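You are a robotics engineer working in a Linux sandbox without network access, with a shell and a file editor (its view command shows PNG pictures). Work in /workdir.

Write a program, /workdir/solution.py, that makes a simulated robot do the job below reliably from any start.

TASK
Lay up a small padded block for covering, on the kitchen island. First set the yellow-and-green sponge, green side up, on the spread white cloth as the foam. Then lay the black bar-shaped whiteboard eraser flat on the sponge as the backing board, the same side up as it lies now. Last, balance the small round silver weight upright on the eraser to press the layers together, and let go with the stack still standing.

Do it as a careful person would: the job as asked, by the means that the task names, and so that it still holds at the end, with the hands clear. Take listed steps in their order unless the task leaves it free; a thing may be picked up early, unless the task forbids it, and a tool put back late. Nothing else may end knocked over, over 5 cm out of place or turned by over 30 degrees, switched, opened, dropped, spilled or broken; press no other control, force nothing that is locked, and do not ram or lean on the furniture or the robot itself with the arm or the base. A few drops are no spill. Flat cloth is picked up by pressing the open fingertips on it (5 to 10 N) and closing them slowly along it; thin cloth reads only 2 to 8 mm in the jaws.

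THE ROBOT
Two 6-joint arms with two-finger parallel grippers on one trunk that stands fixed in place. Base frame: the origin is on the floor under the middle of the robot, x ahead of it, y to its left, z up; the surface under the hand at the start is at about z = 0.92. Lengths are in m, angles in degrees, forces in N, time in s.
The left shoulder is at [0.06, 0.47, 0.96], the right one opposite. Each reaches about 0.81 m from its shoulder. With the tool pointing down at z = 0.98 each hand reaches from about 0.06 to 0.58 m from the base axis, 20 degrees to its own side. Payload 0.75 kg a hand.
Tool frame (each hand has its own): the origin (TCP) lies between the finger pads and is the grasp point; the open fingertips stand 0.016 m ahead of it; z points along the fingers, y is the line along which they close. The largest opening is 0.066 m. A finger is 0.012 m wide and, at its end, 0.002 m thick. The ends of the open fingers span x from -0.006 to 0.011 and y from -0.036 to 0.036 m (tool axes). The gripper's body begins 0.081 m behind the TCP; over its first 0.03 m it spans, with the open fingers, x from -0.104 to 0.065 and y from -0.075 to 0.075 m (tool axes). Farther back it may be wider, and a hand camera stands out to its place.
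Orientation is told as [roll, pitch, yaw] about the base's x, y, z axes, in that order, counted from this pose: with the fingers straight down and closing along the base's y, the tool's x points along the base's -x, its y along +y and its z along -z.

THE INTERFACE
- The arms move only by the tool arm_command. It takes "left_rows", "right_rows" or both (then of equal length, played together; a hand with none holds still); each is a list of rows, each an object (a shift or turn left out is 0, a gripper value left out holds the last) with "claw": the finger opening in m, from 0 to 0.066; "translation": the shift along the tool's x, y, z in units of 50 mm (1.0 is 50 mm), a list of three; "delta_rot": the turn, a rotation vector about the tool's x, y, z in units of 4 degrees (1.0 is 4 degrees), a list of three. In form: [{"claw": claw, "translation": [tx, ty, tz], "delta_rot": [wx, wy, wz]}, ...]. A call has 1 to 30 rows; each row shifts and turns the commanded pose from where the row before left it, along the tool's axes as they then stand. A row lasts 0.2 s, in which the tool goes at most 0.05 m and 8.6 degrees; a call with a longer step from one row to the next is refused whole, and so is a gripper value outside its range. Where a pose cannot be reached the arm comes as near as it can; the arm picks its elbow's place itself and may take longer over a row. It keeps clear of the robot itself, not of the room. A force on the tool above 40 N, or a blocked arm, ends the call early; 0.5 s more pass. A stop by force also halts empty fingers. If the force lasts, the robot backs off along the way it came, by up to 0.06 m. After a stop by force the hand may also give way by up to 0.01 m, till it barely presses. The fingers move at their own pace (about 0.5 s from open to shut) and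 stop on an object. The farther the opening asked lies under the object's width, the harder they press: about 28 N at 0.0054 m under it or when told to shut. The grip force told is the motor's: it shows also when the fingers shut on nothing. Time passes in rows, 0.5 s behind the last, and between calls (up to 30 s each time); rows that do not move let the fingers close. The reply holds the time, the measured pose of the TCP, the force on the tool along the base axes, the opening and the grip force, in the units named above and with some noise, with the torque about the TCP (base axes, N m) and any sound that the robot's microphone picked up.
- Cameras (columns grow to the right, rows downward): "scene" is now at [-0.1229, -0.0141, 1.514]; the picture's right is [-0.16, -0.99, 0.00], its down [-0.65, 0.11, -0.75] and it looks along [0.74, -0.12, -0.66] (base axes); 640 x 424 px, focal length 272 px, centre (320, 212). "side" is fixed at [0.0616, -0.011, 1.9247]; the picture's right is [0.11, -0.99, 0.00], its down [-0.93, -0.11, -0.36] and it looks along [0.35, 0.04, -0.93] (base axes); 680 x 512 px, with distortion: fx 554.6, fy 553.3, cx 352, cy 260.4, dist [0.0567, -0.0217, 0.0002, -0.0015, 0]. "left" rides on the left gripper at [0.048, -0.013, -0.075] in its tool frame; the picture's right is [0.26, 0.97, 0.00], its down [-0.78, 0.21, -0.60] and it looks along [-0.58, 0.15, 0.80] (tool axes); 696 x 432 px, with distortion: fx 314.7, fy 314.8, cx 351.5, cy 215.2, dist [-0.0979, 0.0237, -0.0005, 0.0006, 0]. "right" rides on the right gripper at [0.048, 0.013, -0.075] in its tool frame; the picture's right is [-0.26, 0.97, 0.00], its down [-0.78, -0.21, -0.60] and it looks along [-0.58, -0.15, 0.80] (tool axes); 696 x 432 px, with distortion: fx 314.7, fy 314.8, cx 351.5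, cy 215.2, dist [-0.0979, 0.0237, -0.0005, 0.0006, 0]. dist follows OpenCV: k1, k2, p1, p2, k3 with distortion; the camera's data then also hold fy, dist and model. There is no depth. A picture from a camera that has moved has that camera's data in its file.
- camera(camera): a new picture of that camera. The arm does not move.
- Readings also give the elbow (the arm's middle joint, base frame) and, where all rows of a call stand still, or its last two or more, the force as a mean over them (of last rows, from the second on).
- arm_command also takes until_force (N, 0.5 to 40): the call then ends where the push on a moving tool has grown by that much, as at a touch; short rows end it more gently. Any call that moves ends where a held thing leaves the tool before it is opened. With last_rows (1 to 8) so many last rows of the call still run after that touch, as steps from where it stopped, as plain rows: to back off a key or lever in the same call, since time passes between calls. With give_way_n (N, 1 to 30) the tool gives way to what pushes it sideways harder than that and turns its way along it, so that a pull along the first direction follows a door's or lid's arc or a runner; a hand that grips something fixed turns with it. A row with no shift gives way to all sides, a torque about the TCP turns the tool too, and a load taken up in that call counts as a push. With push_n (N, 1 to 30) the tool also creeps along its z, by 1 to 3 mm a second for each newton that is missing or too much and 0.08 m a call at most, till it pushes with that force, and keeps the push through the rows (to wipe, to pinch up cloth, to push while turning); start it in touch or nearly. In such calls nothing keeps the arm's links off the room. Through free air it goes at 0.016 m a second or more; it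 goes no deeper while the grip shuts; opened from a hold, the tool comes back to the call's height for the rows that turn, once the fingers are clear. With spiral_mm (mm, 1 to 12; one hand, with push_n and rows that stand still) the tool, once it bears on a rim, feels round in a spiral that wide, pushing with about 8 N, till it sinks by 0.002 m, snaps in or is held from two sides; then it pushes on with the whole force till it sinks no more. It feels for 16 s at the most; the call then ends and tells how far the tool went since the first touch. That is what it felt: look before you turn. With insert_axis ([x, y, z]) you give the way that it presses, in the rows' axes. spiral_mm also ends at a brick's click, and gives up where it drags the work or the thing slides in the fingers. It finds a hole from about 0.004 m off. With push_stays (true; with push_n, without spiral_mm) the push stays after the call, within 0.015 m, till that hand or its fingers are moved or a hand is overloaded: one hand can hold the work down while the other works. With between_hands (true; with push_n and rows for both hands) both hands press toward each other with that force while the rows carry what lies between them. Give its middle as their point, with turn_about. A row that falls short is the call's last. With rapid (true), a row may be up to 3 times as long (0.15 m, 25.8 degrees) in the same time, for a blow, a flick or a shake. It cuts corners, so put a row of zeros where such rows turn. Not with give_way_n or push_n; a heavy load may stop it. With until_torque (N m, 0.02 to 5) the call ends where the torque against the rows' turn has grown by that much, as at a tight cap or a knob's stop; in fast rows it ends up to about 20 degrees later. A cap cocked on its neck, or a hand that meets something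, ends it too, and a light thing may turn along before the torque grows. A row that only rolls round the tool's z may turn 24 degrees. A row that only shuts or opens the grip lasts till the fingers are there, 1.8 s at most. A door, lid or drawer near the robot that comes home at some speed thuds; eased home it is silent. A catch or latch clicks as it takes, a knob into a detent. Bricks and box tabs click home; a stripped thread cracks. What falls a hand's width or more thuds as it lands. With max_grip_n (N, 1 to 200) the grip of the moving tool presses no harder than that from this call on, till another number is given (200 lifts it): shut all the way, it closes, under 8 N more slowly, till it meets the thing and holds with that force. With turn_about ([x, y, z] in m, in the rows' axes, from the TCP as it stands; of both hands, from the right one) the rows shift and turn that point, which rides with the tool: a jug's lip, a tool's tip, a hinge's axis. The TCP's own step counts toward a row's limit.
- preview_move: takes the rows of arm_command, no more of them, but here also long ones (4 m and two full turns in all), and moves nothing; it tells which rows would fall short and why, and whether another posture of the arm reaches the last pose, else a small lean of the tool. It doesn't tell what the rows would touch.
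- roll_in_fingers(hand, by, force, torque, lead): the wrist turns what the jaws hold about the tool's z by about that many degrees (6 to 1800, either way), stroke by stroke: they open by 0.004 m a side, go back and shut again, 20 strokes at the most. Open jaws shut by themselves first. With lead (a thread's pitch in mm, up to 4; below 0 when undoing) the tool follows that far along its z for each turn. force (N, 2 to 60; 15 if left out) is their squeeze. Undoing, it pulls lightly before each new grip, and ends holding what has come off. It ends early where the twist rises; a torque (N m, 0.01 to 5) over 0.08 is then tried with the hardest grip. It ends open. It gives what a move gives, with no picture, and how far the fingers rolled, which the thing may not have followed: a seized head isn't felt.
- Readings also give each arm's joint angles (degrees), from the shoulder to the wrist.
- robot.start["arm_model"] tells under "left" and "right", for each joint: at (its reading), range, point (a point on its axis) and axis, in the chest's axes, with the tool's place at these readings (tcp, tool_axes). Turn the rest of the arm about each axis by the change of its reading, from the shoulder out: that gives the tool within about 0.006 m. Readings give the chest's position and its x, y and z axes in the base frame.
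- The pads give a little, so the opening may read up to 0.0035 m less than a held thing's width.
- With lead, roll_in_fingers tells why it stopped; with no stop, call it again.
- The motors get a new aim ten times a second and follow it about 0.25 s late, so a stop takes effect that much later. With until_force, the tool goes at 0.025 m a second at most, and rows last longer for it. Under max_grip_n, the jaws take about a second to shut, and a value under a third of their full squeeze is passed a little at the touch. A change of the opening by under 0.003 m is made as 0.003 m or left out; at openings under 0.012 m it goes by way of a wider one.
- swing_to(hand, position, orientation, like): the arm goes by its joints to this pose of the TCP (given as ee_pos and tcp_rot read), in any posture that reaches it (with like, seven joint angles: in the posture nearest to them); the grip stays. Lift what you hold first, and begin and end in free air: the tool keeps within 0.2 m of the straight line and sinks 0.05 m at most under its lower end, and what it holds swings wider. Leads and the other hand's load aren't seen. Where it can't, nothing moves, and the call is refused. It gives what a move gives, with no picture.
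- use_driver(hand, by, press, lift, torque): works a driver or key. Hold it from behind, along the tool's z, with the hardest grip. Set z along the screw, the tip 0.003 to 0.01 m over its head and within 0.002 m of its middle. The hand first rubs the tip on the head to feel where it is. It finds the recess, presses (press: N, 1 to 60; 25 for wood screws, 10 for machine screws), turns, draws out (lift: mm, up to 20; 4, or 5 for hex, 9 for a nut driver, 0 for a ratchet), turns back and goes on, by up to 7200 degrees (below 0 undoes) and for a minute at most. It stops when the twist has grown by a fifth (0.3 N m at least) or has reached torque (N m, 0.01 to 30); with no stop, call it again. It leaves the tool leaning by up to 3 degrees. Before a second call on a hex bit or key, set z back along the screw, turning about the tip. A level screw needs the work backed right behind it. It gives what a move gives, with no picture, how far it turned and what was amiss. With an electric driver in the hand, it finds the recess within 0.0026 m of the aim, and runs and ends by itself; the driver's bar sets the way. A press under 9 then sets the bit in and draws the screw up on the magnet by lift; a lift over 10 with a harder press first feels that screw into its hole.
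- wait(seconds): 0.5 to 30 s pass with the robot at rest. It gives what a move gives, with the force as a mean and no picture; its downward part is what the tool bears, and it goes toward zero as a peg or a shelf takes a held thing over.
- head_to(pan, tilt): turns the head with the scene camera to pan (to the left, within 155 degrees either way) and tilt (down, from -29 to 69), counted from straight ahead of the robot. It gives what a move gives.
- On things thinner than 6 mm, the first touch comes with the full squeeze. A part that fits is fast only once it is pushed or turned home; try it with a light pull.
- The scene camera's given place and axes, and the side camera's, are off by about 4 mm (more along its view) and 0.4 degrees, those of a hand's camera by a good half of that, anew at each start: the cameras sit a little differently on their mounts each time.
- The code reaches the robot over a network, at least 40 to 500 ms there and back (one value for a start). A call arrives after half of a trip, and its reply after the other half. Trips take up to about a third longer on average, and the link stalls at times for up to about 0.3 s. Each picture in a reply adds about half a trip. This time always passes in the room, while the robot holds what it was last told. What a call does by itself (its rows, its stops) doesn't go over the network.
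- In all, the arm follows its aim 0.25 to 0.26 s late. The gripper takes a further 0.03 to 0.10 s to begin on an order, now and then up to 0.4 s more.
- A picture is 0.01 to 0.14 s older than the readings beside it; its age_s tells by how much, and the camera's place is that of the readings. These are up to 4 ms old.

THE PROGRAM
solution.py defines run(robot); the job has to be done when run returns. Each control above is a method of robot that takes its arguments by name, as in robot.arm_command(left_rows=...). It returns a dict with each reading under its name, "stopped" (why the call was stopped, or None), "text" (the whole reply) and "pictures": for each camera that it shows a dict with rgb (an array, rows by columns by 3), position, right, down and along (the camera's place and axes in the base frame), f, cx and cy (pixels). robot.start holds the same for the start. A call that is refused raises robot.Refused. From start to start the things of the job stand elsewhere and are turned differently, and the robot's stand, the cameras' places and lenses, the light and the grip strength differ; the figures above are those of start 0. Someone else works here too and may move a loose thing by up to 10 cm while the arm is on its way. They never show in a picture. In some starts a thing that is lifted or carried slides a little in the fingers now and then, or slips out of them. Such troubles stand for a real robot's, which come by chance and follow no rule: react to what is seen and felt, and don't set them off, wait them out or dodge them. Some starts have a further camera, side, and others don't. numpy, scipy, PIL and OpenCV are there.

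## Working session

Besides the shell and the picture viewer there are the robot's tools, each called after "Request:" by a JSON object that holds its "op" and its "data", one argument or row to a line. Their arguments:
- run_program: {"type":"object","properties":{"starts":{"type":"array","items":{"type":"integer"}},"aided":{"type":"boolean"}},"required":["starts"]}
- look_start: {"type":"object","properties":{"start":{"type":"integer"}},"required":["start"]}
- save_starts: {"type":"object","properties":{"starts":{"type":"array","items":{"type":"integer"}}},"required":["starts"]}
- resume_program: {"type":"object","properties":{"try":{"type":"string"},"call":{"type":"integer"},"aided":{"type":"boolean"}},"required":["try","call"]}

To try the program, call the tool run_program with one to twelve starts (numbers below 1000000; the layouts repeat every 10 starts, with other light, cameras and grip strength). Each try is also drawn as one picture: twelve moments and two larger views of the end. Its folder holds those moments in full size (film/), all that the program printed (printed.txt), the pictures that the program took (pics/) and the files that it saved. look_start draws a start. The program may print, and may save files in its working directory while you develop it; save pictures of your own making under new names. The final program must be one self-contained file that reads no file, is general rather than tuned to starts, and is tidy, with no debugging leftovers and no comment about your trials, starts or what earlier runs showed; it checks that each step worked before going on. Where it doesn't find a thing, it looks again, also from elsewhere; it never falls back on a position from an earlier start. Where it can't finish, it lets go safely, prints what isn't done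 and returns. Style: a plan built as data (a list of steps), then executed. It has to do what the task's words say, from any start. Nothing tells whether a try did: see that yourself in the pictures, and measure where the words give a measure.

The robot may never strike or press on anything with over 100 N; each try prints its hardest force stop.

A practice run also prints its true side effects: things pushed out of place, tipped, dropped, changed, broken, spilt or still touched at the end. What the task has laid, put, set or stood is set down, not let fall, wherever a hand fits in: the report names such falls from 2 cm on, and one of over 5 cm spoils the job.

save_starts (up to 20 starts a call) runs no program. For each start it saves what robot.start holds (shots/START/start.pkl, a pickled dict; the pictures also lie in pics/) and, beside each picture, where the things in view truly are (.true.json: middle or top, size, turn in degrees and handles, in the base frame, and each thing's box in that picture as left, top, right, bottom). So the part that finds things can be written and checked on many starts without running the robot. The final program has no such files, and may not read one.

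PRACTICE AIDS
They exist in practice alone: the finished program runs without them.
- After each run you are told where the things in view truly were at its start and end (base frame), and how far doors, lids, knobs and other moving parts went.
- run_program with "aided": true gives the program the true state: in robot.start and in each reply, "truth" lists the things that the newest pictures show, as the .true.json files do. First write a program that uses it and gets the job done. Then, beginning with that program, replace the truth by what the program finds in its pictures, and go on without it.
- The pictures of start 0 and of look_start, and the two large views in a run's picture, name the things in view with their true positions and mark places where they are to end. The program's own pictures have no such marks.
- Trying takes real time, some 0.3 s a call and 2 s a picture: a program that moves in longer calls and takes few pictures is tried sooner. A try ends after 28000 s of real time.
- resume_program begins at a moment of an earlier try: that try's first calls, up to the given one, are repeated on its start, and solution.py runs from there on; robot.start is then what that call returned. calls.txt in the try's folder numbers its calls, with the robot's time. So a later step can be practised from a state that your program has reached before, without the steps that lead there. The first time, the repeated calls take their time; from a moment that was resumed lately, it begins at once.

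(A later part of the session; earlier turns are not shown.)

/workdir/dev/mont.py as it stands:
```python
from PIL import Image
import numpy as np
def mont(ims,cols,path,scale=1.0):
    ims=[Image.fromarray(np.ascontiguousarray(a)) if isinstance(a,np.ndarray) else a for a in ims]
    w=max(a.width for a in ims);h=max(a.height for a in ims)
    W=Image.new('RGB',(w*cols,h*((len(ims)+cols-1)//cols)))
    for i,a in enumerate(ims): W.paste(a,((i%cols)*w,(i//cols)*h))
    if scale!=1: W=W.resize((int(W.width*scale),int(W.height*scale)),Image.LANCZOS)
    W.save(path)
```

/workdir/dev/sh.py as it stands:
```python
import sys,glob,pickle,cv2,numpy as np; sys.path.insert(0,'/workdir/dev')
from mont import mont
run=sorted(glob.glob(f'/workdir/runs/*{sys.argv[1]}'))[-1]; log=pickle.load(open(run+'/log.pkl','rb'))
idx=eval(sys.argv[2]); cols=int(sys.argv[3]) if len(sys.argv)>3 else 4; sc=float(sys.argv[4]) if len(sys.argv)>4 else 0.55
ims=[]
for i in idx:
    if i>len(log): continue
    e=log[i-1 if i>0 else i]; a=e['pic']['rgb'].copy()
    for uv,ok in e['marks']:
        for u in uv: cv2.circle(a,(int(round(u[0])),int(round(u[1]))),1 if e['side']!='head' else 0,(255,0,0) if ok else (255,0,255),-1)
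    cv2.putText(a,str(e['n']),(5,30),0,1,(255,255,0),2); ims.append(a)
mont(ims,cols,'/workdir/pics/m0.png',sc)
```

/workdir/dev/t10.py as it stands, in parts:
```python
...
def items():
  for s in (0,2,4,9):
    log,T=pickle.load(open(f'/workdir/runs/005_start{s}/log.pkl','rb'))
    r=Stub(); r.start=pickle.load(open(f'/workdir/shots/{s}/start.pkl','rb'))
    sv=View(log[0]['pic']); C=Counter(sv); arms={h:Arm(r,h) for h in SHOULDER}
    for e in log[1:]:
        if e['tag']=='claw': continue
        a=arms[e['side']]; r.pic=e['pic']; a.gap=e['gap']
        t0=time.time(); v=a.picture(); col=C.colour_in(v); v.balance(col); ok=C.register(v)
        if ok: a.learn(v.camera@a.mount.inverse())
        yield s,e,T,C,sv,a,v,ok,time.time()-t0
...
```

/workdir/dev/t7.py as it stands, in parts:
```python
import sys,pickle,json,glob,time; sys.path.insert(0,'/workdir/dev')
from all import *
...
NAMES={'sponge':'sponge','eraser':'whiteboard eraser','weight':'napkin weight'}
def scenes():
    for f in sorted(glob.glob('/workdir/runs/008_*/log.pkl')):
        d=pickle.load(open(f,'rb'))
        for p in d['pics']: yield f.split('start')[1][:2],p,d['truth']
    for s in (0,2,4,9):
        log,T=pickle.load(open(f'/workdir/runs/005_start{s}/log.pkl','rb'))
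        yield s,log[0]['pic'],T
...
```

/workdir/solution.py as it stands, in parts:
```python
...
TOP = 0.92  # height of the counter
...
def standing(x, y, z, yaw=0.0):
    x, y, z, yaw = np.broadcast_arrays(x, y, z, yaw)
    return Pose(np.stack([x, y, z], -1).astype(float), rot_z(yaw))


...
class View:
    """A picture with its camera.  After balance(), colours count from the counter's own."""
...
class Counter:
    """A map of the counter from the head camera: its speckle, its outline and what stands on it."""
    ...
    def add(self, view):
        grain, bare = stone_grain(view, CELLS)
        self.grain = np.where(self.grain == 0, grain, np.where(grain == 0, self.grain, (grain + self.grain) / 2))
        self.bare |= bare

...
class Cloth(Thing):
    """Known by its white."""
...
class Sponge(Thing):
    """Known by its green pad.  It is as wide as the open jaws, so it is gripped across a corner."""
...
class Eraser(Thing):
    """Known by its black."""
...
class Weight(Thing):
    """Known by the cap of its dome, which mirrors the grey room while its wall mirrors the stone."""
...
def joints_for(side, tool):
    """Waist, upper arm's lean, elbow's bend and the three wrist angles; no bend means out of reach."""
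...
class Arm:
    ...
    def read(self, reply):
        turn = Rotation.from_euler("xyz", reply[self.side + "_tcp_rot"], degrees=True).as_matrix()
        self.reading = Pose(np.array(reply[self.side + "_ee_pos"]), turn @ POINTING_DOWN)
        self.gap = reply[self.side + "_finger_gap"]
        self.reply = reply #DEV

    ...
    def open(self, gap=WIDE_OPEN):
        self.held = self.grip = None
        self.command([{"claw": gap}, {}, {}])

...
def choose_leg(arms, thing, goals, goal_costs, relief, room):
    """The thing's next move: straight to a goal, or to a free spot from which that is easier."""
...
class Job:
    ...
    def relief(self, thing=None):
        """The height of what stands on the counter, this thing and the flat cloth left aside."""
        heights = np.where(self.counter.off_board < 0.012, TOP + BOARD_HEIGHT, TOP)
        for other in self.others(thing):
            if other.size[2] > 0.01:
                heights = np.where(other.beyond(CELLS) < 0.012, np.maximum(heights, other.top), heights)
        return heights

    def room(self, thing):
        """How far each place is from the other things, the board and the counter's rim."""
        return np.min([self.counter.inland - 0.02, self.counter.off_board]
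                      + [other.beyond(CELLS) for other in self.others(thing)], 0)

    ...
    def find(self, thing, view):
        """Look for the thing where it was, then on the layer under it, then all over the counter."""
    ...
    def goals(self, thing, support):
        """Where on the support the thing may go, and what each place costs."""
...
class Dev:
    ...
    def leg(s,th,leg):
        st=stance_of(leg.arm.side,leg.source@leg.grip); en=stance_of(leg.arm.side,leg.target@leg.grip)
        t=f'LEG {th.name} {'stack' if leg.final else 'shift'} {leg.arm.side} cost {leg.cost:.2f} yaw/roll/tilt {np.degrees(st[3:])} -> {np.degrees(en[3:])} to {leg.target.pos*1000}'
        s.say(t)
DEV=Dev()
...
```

```bash
cd /workdir/dev; cat > tp.py <<'E'
import sys,pickle,time; sys.path.insert(0,'/workdir/dev')
exec(open('/workdir/solution.py').read())
from t7 import scenes,NAMES
class Stub: pass
seen=set()
for s,pic,T in scenes():
    if int(s)%10 in seen: continue
    seen.add(int(s)%10)
    r=Stub(); r.start=pickle.load(open(f'/workdir/shots/{s}/start.pkl','rb'))
    things=[Cloth(),Sponge(),Eraser(),Weight()]; job=Job(r,things); v=View(pic); job.counter=Counter(v); DEV.lastpic=pic
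    for t in things:
        t.pose=job.find(t,v)
        if t.pose is None: _print('MISSING',t.name); t.pose=standing(*T[NAMES[t.name]]['centre'][:2],TOP)
    _print('layout',s)
    for th,su in zip(things[1:],things):
        for k in range(3):
            t0=time.time()
            try: leg=choose_leg(job.arms,th,*job.goals(th,su),job.relief(th),job.room(th))
            except Trouble as e: _print(e); th.pose=job.goals(th,su)[0][0]; break
            DEV.leg(th,leg); th.pose=leg.target
            b=[round(np.degrees(joints_for(leg.arm.side,p@leg.grip)[2])) for p in (leg.source,leg.target)]; _print('  ',DEV.lines[-1][4:],'bend',b,round(time.time()-t0,1),'s')
            if leg.final: break
E
python tp.py
```

```text
layout 20
   sponge stack right cost 0.14 yaw/roll/tilt [ 19.8   0.  -10. ] -> [ 33.   0. -10.] to [ 525.8 -135.2  924.9] bend [90, 54] 0.2 s
   eraser stack right cost 0.76 yaw/roll/tilt [-110.2    0.   -20. ] -> [-17.   0. -20.] to [ 525.8 -135.2  955.9] bend [97, 50] 0.2 s
   weight shift left cost 3.01 yaw/roll/tilt [ -8.2   0.  -35. ] -> [ -8.8   0.  -35. ] to [390.  30. 920.] bend [44, 83] 0.3 s
   weight stack right cost 0.44 yaw/roll/tilt [-13.5   0.  -25. ] -> [-17.6   0.  -25. ] to [ 525.8 -135.2  981.9] bend [55, 55] 0.2 s
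layout 21
   sponge shift right cost 1.87 yaw/roll/tilt [ 37.3   0.  -15. ] -> [ -8.   0. -15.] to [420. -30. 920.] bend [52, 64] 0.4 s
   sponge stack left cost 0.44 yaw/roll/tilt [ 12.3   0.  -20. ] -> [-35.   0. -20.] to [578.  164.1 924.9] bend [53, 56] 0.2 s
   eraser stack left cost 0.79 yaw/roll/tilt [ 78.6   0.  -25. ] -> [ 17.4   0.  -25. ] to [578.  164.1 955.9] bend [66, 46] 0.2 s
   weight stack left cost 0.71 yaw/roll/tilt [  4.9   0.  -30. ] -> [ 18.1   0.  -30. ] to [578.  164.1 981.9] bend [109, 51] 0.2 s
layout 22
   sponge stack right cost 1.07 yaw/roll/tilt [  5.   0. -30.] -> [-37.3   0.  -30. ] to [529.5 -79.  924.9] bend [44, 64] 0.2 s
   eraser stack right cost 0.81 yaw/roll/tilt [ 55.6   0.  -30. ] -> [ 17.9   0.  -30. ] to [529.5 -79.  955.9] bend [108, 50] 0.2 s
   weight shift left cost 5.30 yaw/roll/tilt [  0.1   0.  -45. ] -> [ -8.7   0.  -45. ] to [360.  60. 920.] bend [34, 102] 0.3 s
   weight stack right cost 0.82 yaw/roll/tilt [ 17.4   0.  -30. ] -> [ 18.   0. -30.] to [529.5 -79.  981.9] bend [57, 47] 0.2 s
layout 23
   sponge stack right cost 0.37 yaw/roll/tilt [  9.1   0.  -20. ] -> [ 35.   0. -20.] to [527.6 -82.  924.9] bend [63, 53] 0.2 s
   eraser stack right cost 0.77 yaw/roll/tilt [ 18.7   0.  -30. ] -> [-18.   0. -30.] to [527.6 -82.  955.9] bend [98, 52] 0.2 s
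   weight shift left cost 2.43 yaw/roll/tilt [ -6.6   0.  -20. ] -> [ -7.2   0.  -20. ] to [360.  60. 920.] bend [49, 79] 0.4 s
   weight stack right cost 0.77 yaw/roll/tilt [-18.6   0.  -30. ] -> [-18.   0. -30.] to [527.6 -82.  981.9] bend [57, 49] 0.2 s
layout 24
   sponge stack right cost 0.57 yaw/roll/tilt [ 27.5   0.  -20. ] -> [-35.   0. -20.] to [519.7 -70.6 924.9] bend [49, 53] 0.2 s
   eraser stack right cost 1.01 yaw/roll/tilt [101.2   0.  -30. ] -> [ 18.   0. -30.] to [519.7 -70.6 955.9] bend [56, 51] 0.2 s
   weight shift left cost 3.71 yaw/roll/tilt [ -2.   0. -35.] -> [ -4.4   0.  -35. ] to [330.  60. 920.] bend [43, 98] 0.3 s
   weight stack right cost 0.78 yaw/roll/tilt [ 14.5   0.  -30. ] -> [ 18.   0. -30.] to [519.7 -70.6 981.9] bend [63, 48] 0.2 s
layout 25
   sponge stack left cost 1.75 yaw/roll/tilt [ 28.8   0.  -40. ] -> [ 59.2   0.  -40. ] to [518.7 112.7 924.9] bend [42, 73] 0.6 s
   eraser stack left cost 1.22 yaw/roll/tilt [-51.5   0.  -35. ] -> [  0.   0. -35.] to [518.7 112.7 955.9] bend [46, 69] 0.2 s
   weight stack left cost 0.45 yaw/roll/tilt [  0.8   0.  -25. ] -> [ -0.   0. -25.] to [518.7 112.7 981.9] bend [102, 53] 0.2 s
layout 26
   sponge stack right cost 0.37 yaw/roll/tilt [-21.5   0.  -20. ] -> [-34.9   0.  -20. ] to [534.5 -81.  925. ] bend [65, 51] 0.2 s
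   eraser stack right cost 1.24 yaw/roll/tilt [116.   0. -30.] -> [ 17.9   0.  -30. ] to [534.5 -81.  956. ] bend [90, 49] 0.2 s
   weight shift left cost 4.38 yaw/roll/tilt [-12.2   0.  -45. ] -> [ -8.7   0.  -45. ] to [360.  60. 920.] bend [45, 102] 0.4 s
   weight stack right cost 0.86 yaw/roll/tilt [ -0.6   0.  -30. ] -> [ -0.   0. -30.] to [534.5 -81.  982. ] bend [59, 48] 0.2 s
layout 27
   sponge stack right cost 0.32 yaw/roll/tilt [ 51.6   0.  -15. ] -> [ 33.9   0.  -15. ] to [520.5 -79.9 924.9] bend [88, 48] 0.2 s
   eraser stack right cost 0.67 yaw/roll/tilt [-29.8   0.  -25. ] -> [-17.4   0.  -25. ] to [520.5 -79.9 955.9] bend [103, 46] 0.2 s
   weight shift left cost 1.97 yaw/roll/tilt [-4.5  0.  -5. ] -> [-6.4  0.  -5. ] to [360.  60. 920.] bend [57, 61] 0.3 s
   weight stack right cost 0.72 yaw/roll/tilt [-18.6   0.  -30. ] -> [-18.1   0.  -30. ] to [520.5 -79.9 981.9] bend [57, 51] 0.2 s
layout 28
   sponge stack right cost 1.20 yaw/roll/tilt [ 54.1   0.  -25. ] -> [-36.2   0.  -25. ] to [518.6 -84.1 925. ] bend [43, 62] 0.2 s
   eraser stack right cost 0.77 yaw/roll/tilt [ 76.1   0.  -25. ] -> [ 17.5   0.  -25. ] to [518.6 -84.1 956. ] bend [113, 47] 0.2 s
   weight shift left cost 2.35 yaw/roll/tilt [ -7.4   0.  -20. ] -> [ -7.2   0.  -20. ] to [360.  60. 920.] bend [49, 79] 0.4 s
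   weight stack right cost 0.69 yaw/roll/tilt [ 17.4   0.  -30. ] -> [ 18.1   0.  -30. ] to [518.6 -84.1 982. ] bend [57, 52] 0.2 s
layout 29
   sponge stack left cost 0.45 yaw/roll/tilt [ 29.1   0.  -20. ] -> [ 52.6   0.  -20. ] to [572.7 164.3 925. ] bend [47, 51] 0.2 s
   eraser stack left cost 0.51 yaw/roll/tilt [  4.6   0.  -25. ] -> [ -0.   0. -25.] to [572.7 164.3 956. ] bend [51, 50] 0.2 s
   weight stack left cost 0.63 yaw/roll/tilt [ -6.4   0.  -25. ] -> [ -0.   0. -25.] to [572.7 164.3 982. ] bend [104, 47] 0.2 s
```

Request:
{"op": "run_program", "data": {
  "starts": [9,7,5],
  "aided": true
}}

```text
start 9: the program ran to its end; ended at 100 s after 52 calls; force stops 0; side effects: none; picture: runs/020_start9/film.png
truly, at the start (base frame, m): sponge middle [0.46, -0.014, 0.936]; dish cloth middle [0.573, 0.168, 0.923], its own corners [[0.46, 0.257, 0.924], [0.481, 0.061, 0.923], [0.679, 0.082, 0.923], [0.657, 0.278, 0.923]], 100% lying open; whiteboard eraser middle [0.333, -0.071, 0.933], turned 121.0 degrees; napkin weight middle [0.392, 0.202, 0.933], turned -61.0 degrees; squeezed lime wedge middle [0.481, -0.27, 0.952], turned -90.0 degrees; squeezed lime wedge middle [0.511, -0.33, 0.952], turned -40.0 degrees; butcher block board middle [0.441, -0.395, 0.932], turned -90.0 degrees; squeezed lime wedge middle [0.481, -0.39, 0.952], turned 10.0 degrees
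truly, at the end (base frame, m): sponge middle [0.597, 0.233, 0.942]; dish cloth middle [0.591, 0.227, 0.923], its own corners [[0.465, 0.294, 0.924], [0.521, 0.105, 0.923], [0.711, 0.161, 0.923], [0.655, 0.35, 0.923]], 100% lying open; whiteboard eraser middle [0.574, 0.17, 0.938], turned 153.0 degrees; napkin weight middle [0.384, 0.123, 0.933], turned -55.0 degrees; butcher block board middle [0.441, -0.395, 0.932], turned -90.0 degrees; squeezed lime wedge middle [0.481, -0.39, 0.952], turned 10.0 degrees; squeezed lime wedge middle [0.511, -0.33, 0.952], turned -40.0 degrees; squeezed lime wedge middle [0.481, -0.27, 0.952], turned -90.0 degrees
the weight has been moved
Traceback (most recent call last):
  File "solution.py", line 1075, in run
    try: _run(Spy(robot))
         ~~~~^^^^^^^^^^^^
  File "solution.py", line 1029, in run
    job.lay(thing, support)
    ~~~~~~~^^^^^^^^^^^^^^^^
  File "solution.py", line 1012, in lay
    leg = choose_leg(self.arms, thing, *self.goals(thing, support), self.relief(thing), self.room(thing))
  File "solution.py", line 809, in choose_leg
    raise Trouble(f"neither arm can bring the {thing.name} to its place")
<run_path>.Trouble: neither arm can bring the weight to its place

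start 7: the program ran to its end; ended at 168 s after 88 calls; force stops 0; side effects: none; picture: runs/020_start7/film.png
truly, at the start (base frame, m): sponge middle [0.496, -0.306, 0.936]; dish cloth middle [0.523, -0.082, 0.923], its own corners [[0.41, 0.007, 0.924], [0.431, -0.189, 0.923], [0.629, -0.168, 0.923], [0.607, 0.028, 0.923]], 100% lying open; whiteboard eraser middle [0.337, -0.159, 0.933], turned 25.0 degrees; napkin weight middle [0.47, 0.133, 0.933], turned -18.0 degrees; squeezed lime wedge middle [0.464, -0.52, 0.952], turned -90.0 degrees; squeezed lime wedge middle [0.494, -0.58, 0.952], turned -40.0 degrees; butcher block board middle [0.424, -0.645, 0.932], turned -90.0 degrees; squeezed lime wedge middle [0.464, -0.64, 0.952], turned 10.0 degrees
truly, at the end (base frame, m): sponge middle [0.528, -0.083, 0.941]; dish cloth middle [0.523, -0.082, 0.923], its own corners [[0.41, 0.007, 0.924], [0.432, -0.189, 0.923], [0.629, -0.168, 0.923], [0.607, 0.028, 0.923]], 100% lying open; whiteboard eraser middle [0.532, -0.084, 0.969], turned 23.0 degrees; napkin weight middle [0.535, -0.082, 0.996], turned -55.0 degrees; butcher block board middle [0.424, -0.645, 0.932], turned -90.0 degrees; squeezed lime wedge middle [0.464, -0.64, 0.952], turned 10.0 degrees; squeezed lime wedge middle [0.464, -0.52, 0.952], turned -90.0 degrees; squeezed lime wedge middle [0.494, -0.58, 0.952], turned -40.0 degrees

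start 5: the program ran to its end; ended at 145 s after 87 calls; force stops 0; side effects: none; picture: runs/020_start5/film.png
truly, at the start (base frame, m): sponge middle [0.486, -0.102, 0.936]; dish cloth middle [0.523, 0.118, 0.923], its own corners [[0.41, 0.207, 0.924], [0.431, 0.011, 0.923], [0.629, 0.032, 0.923], [0.607, 0.228, 0.923]], 100% lying open; whiteboard eraser middle [0.334, -0.087, 0.933], turned -107.0 degrees; napkin weight middle [0.373, 0.166, 0.933], turned -56.0 degrees; butcher block board middle [0.402, -0.445, 0.932], turned -90.0 degrees; squeezed lime wedge middle [0.442, -0.44, 0.952], turned 10.0 degrees; squeezed lime wedge middle [0.472, -0.38, 0.952], turned -40.0 degrees; squeezed lime wedge middle [0.442, -0.32, 0.952], turned -90.0 degrees
truly, at the end (base frame, m): sponge middle [0.527, 0.117, 0.941]; dish cloth middle [0.523, 0.118, 0.923], its own corners [[0.411, 0.207, 0.924], [0.432, 0.011, 0.923], [0.63, 0.032, 0.923], [0.608, 0.228, 0.923]], 100% lying open; whiteboard eraser middle [0.528, 0.118, 0.97], turned -35.0 degrees; napkin weight middle [0.529, 0.116, 0.996], turned -45.0 degrees; butcher block board middle [0.402, -0.445, 0.932], turned -90.0 degrees; squeezed lime wedge middle [0.442, -0.44, 0.952], turned 10.0 degrees; squeezed lime wedge middle [0.472, -0.38, 0.952], turned -40.0 degrees; squeezed lime wedge middle [0.442, -0.32, 0.952], turned -90.0 degrees
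truly, parts that move: island top drawer slides from 0 (shut) to 450 (open) mm: 0 at the start, 0 to 0 on the way, 0 at the end
```

```bash
cd /workdir; awk '/LEG weight/{f=1} f' $(ls -d runs/*_start9 | tail -1)/dev.txt | cut -c1-170; python dev/sh.py start9 'range(-16,0)' 4 0.6
```

```text
LEG weight stack left cost 3.61 yaw/roll/tilt [-73.2   0.  -55. ] -> [-37.4   0.  -55. ] to [582.1 164.7 946.3]
#23 left reg (186, 205) err [ 3.3 -4.5 -2.3] [ 1.2 -0.8 -2.6] bend 108 gap 0.066
   found weight (0.0, 0.22, 1.0) (array([ 624., -449.,  920.]), 0.0) vs truth [ 240. -572.] scores [0.63, 0.38, 0.36, 0.33]
PRINT the weight has been moved
PRINT Traceback (most recent call last):
  File "solution.py", line 1075, in run
    try: _run(Spy(robot))
         ~~~~^^^^^^^^^^^^
  File "solution.py", line 1029, in run
    job.lay(thing, support)
    ~~~~~~~^^^^^^^^^^^^^^^^
  File "solution.py", line 1012, in lay
    leg = choose_leg(self.arms, thing, *self.goals(thing, support), self.relief(thing), self.room(thing))
  File "solution.py", line 809, in choose_leg
    raise Trouble(f"neither arm can bring the {thing.name} to its place")
<run_path>.Trouble: neither arm can bring the weight to its place
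```

View /workdir/pics/m0.png

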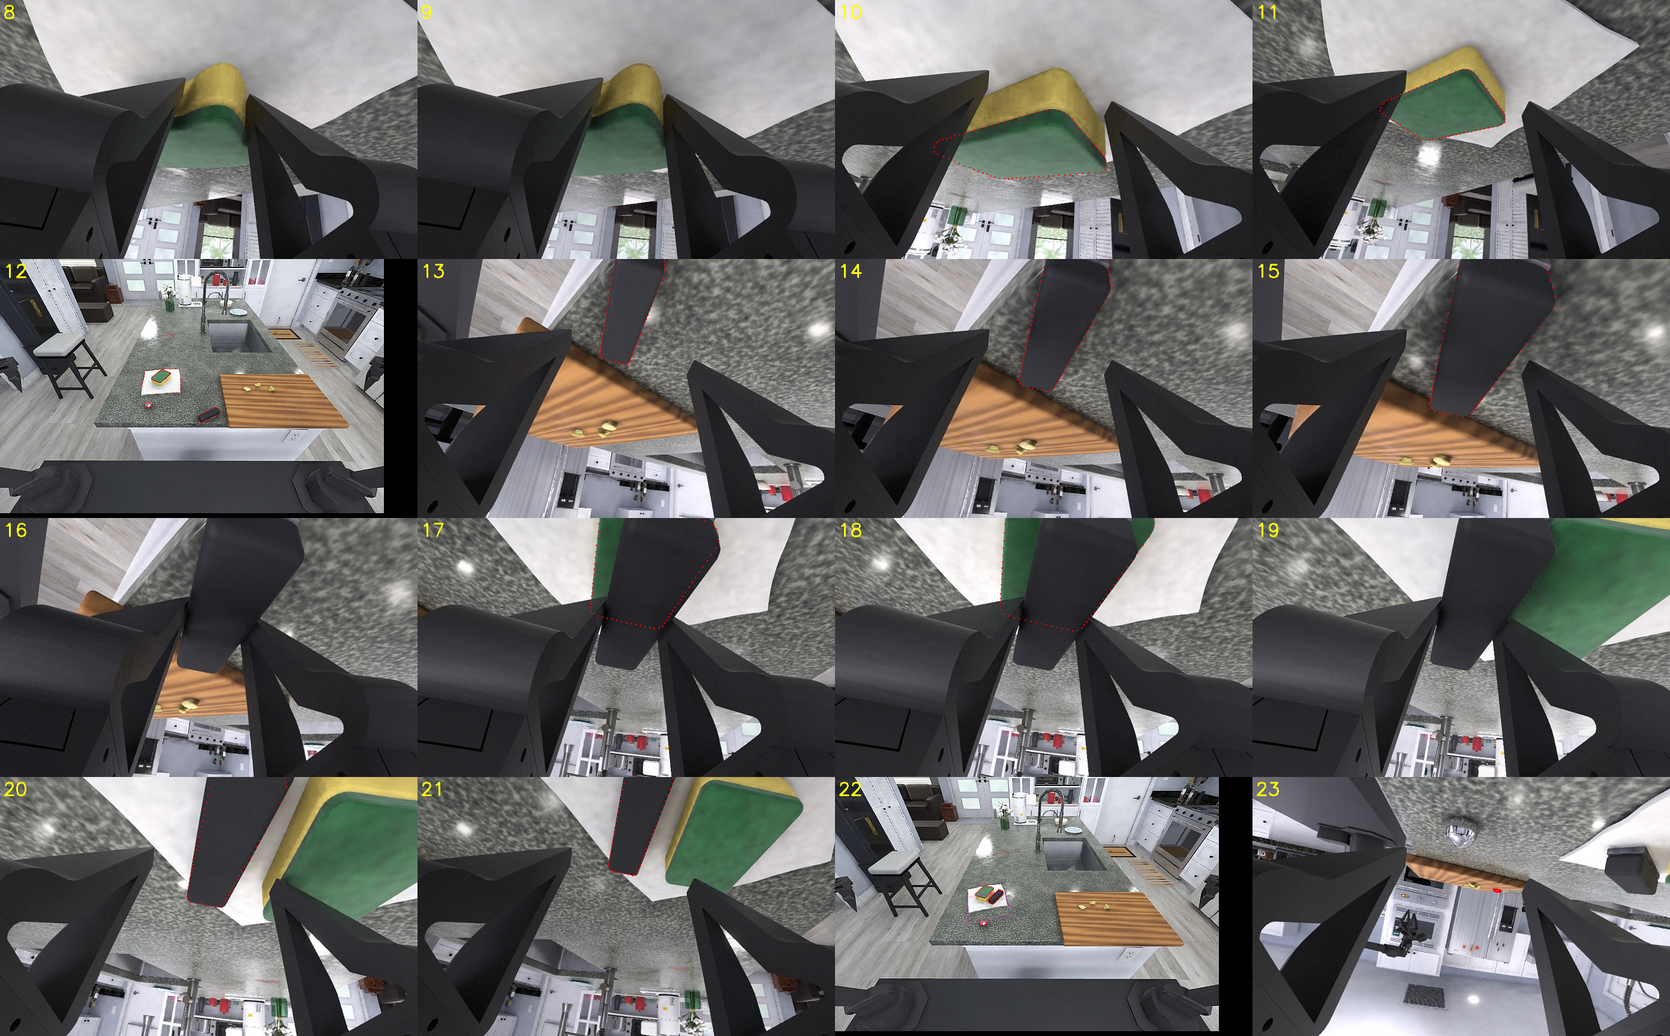

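```bash
cd /workdir; awk '/LEG weight/{f=1} f' $(ls -d runs/*_start7 | tail -1)/dev.txt | cut -c1-170; python dev/sh.py start7 'range(-18,0)' 5 0.52; cp pics/m0.png pics/m1.png; python dev/sh.py start5 'range(-9,0)' 3 0.9
```

```text
LEG weight shift left cost 2.23 yaw/roll/tilt [24.3  0.  -5. ] -> [30.  0. -5.] to [390.  90. 920.]
#22 left reg (168, 172) err [-2.8 14.   1. ] [-1.3  1.3  1. ] bend 44 gap 0.0661
   found weight (1.0, 0.84, 1.0) (array([475.6, 142.1, 920.3]), -15.0) vs truth [5.6 9.1] scores None
#23 left reg (172, 176) err [-3.2 14.5  0.8] [-1.3  1.4  1.1] bend 49 gap 0.0661
   found weight (0.94, 0.76, 1.0) (array([475.5, 142.5, 920.4]), -15.0) vs truth [5.5 9.5] scores None
   miss [ 1.3  0.7 -1.8] 0.3
#24 left reg (164, 167) err [-3.4 14.6  0.5] [-1.4  1.4  1.2] bend 53 gap 0.0661
   found weight (0.92, 0.59, 1.0) (array([475.3, 142.6, 920.3]), -15.0) vs truth [5.3 9.6] scores None
   miss [-0.2 -0.5  2.4] 0.3
gap 0.0388 26.4
   held weight (0.92, 0.66, 0.98) (array([-3.6,  0. ,  5.1]), array([-0.1,  4.4, -0. ]))
#25 left reg (123, 127) err [-3.5 14.3  0.5] [-1.3  1.4  1.2] bend 50 gap 0.0388
   held weight (0.85, 0.72, 0.99) (array([-2.8,  0.1,  3.9]), array([ 0.3,  3.4, -0. ]))
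#26 left reg (105, 105) err [-6.  13.8  0.8] [-1.5  1.3  1.2] bend 59 gap 0.0388
   miss [-5.   1.5 -5.8] 0.0
   held weight (0.92, 0.68, 0.99) (array([-2. ,  0.2,  3.3]), array([0.2, 2.6, 0. ]))
#27 left reg (98, 98) err [-6.1 13.8  0.4] [-1.5  1.3  1.2] bend 59 gap 0.0388
   miss [0.1 0.3 9. ] 0.0
   miss [ 0.7  0.3 -2.2] 0.0
   held weight (0.97, 0.62, 1.0) (array([-2.1, -0.4,  3.3]), array([-0.1,  4.6,  0. ]))
#28 left reg (92, 92) err [-6.3 14.1  0.4] [-1.5  1.3  1.3] bend 61 gap 0.0388
#29 left reg (112, 112) err [-6.  14.1  0.4] [-1.5  1.3  1.3] bend 62 gap 0.0657
   found weight (0.9, 0.55, 1.0) (array([391.3,  89.6, 919.9]), -20.0) vs truth [5.3 8.6] scores None
#30 left reg (156, 156) err [-6.1 13.7  0.8] [-1.5  1.4  1.1] bend 56 gap 0.0657
   found weight (0.94, 0.79, 1.0) (array([391.3,  89.6, 920.2]), -20.0) vs truth [5.3 8.6] scores None
LEG weight stack right cost 1.01 yaw/roll/tilt [ -5.4   0.  -35. ] -> [-20.4   0.  -35. ] to [539.2 -74.1 981.5]
#31 right reg (121, 122) err [11.5  3.9  2.3] [ 2.2 -2.  -2.5] bend 58 gap 0.0661
   found weight (0.96, 0.83, 1.0) (array([391. ,  89.2, 920.5]), 55.0) vs truth [5.  8.2] scores None
#32 right reg (75, 75) err [11.4  3.6  2.4] [ 2.2 -1.9 -2.5] bend 55 gap 0.0661
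   found weight (0.96, 0.77, 1.0) (array([390. ,  88.1, 921. ]), 55.0) vs truth [4.  7.1] scores None
   miss [ 2.4  0.5 -0.7] 0.4
#33 right reg (34, 34) err [11.6  3.   2.4] [ 2.3 -1.9 -2.5] bend 52 gap 0.0661
   found weight (0.75, 0.65, 1.0) (array([390.7,  89.1, 920.8]), 55.0) vs truth [4.7 8.1] scores None
   miss [-0.2 -0.5  0.2] 0.1
gap 0.0384 25.4
   held weight (0.43, 0.8, 1.0) None
#34 right reg (53, 53) err [11.4  3.5  2.2] [ 2.3 -2.1 -2.3] bend 56 gap 0.0384
   held weight (0.46, 0.8, 1.0) None
#35 right reg (187, 195) err [10.6  6.3  1.8] [ 2.2 -2.3 -2.1] bend 55 gap 0.0384
   found eraser (1.0, 0.99, 0.5) (array([539. , -74.1, 955.2]), 22.5) vs truth [9.  8.9] scores None
   miss [-20.9   3.   -2.6] 0.0
   held weight (0.51, 0.78, 1.0) None
#36 right reg (161, 172) err [10.5  6.3  1.3] [ 2.2 -2.4 -2.1] bend 50 gap 0.0384
   found eraser (1.0, 0.96, 0.51) (array([538.6, -73.9, 954.8]), 22.7) vs truth [8.6 9.1] scores None
   miss [ 0.6 -0.7  4.9] 0.0
   miss [2.5 0.7 2.3] 0.0
   miss [ 0.9 -0.4 -0.1] 0.0
   held weight (0.55, 0.79, 1.0) None
#37 right reg (134, 145) err [10.4  6.1  1.3] [ 2.3 -2.4 -2.1] bend 53 gap 0.0384
#38 right reg (93, 108) err [10.6  5.9  1.5] [ 2.3 -2.3 -2.1] bend 53 gap 0.0661
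   found weight (0.26, 0.78, 1.0) None vs truth None scores [0.49, 0.45, 0.35, 0.27]
#39 right reg (210, 220) err [10.4  6.3  1.7] [ 2.2 -2.4 -2. ] bend 54 gap 0.0661
   found weight (0.38, 0.75, 1.0) None vs truth None scores [0.52, 0.46, 0.41, 0.39]
#40 head
   found cloth (0.88, 0.97, 0.55) (array([533.8, -74. , 919.9]), 6.2) vs truth [10.8  8. ] scores None
   found sponge (0.91, 0.97, 0.13) (array([537.6, -76.4, 924.7]), 23.6) vs truth [9.6 6.6] scores None
   found eraser (0.61, 0.75, 0.31) (array([547.3, -74.7, 954.8]), 21.2) vs truth [15.3  9.3] scores None
   found weight (0.38, 0.75, 1.0) (array([539.3, -73.9, 980.8]), 22.7) vs truth [4.3 8.1] scores None
```

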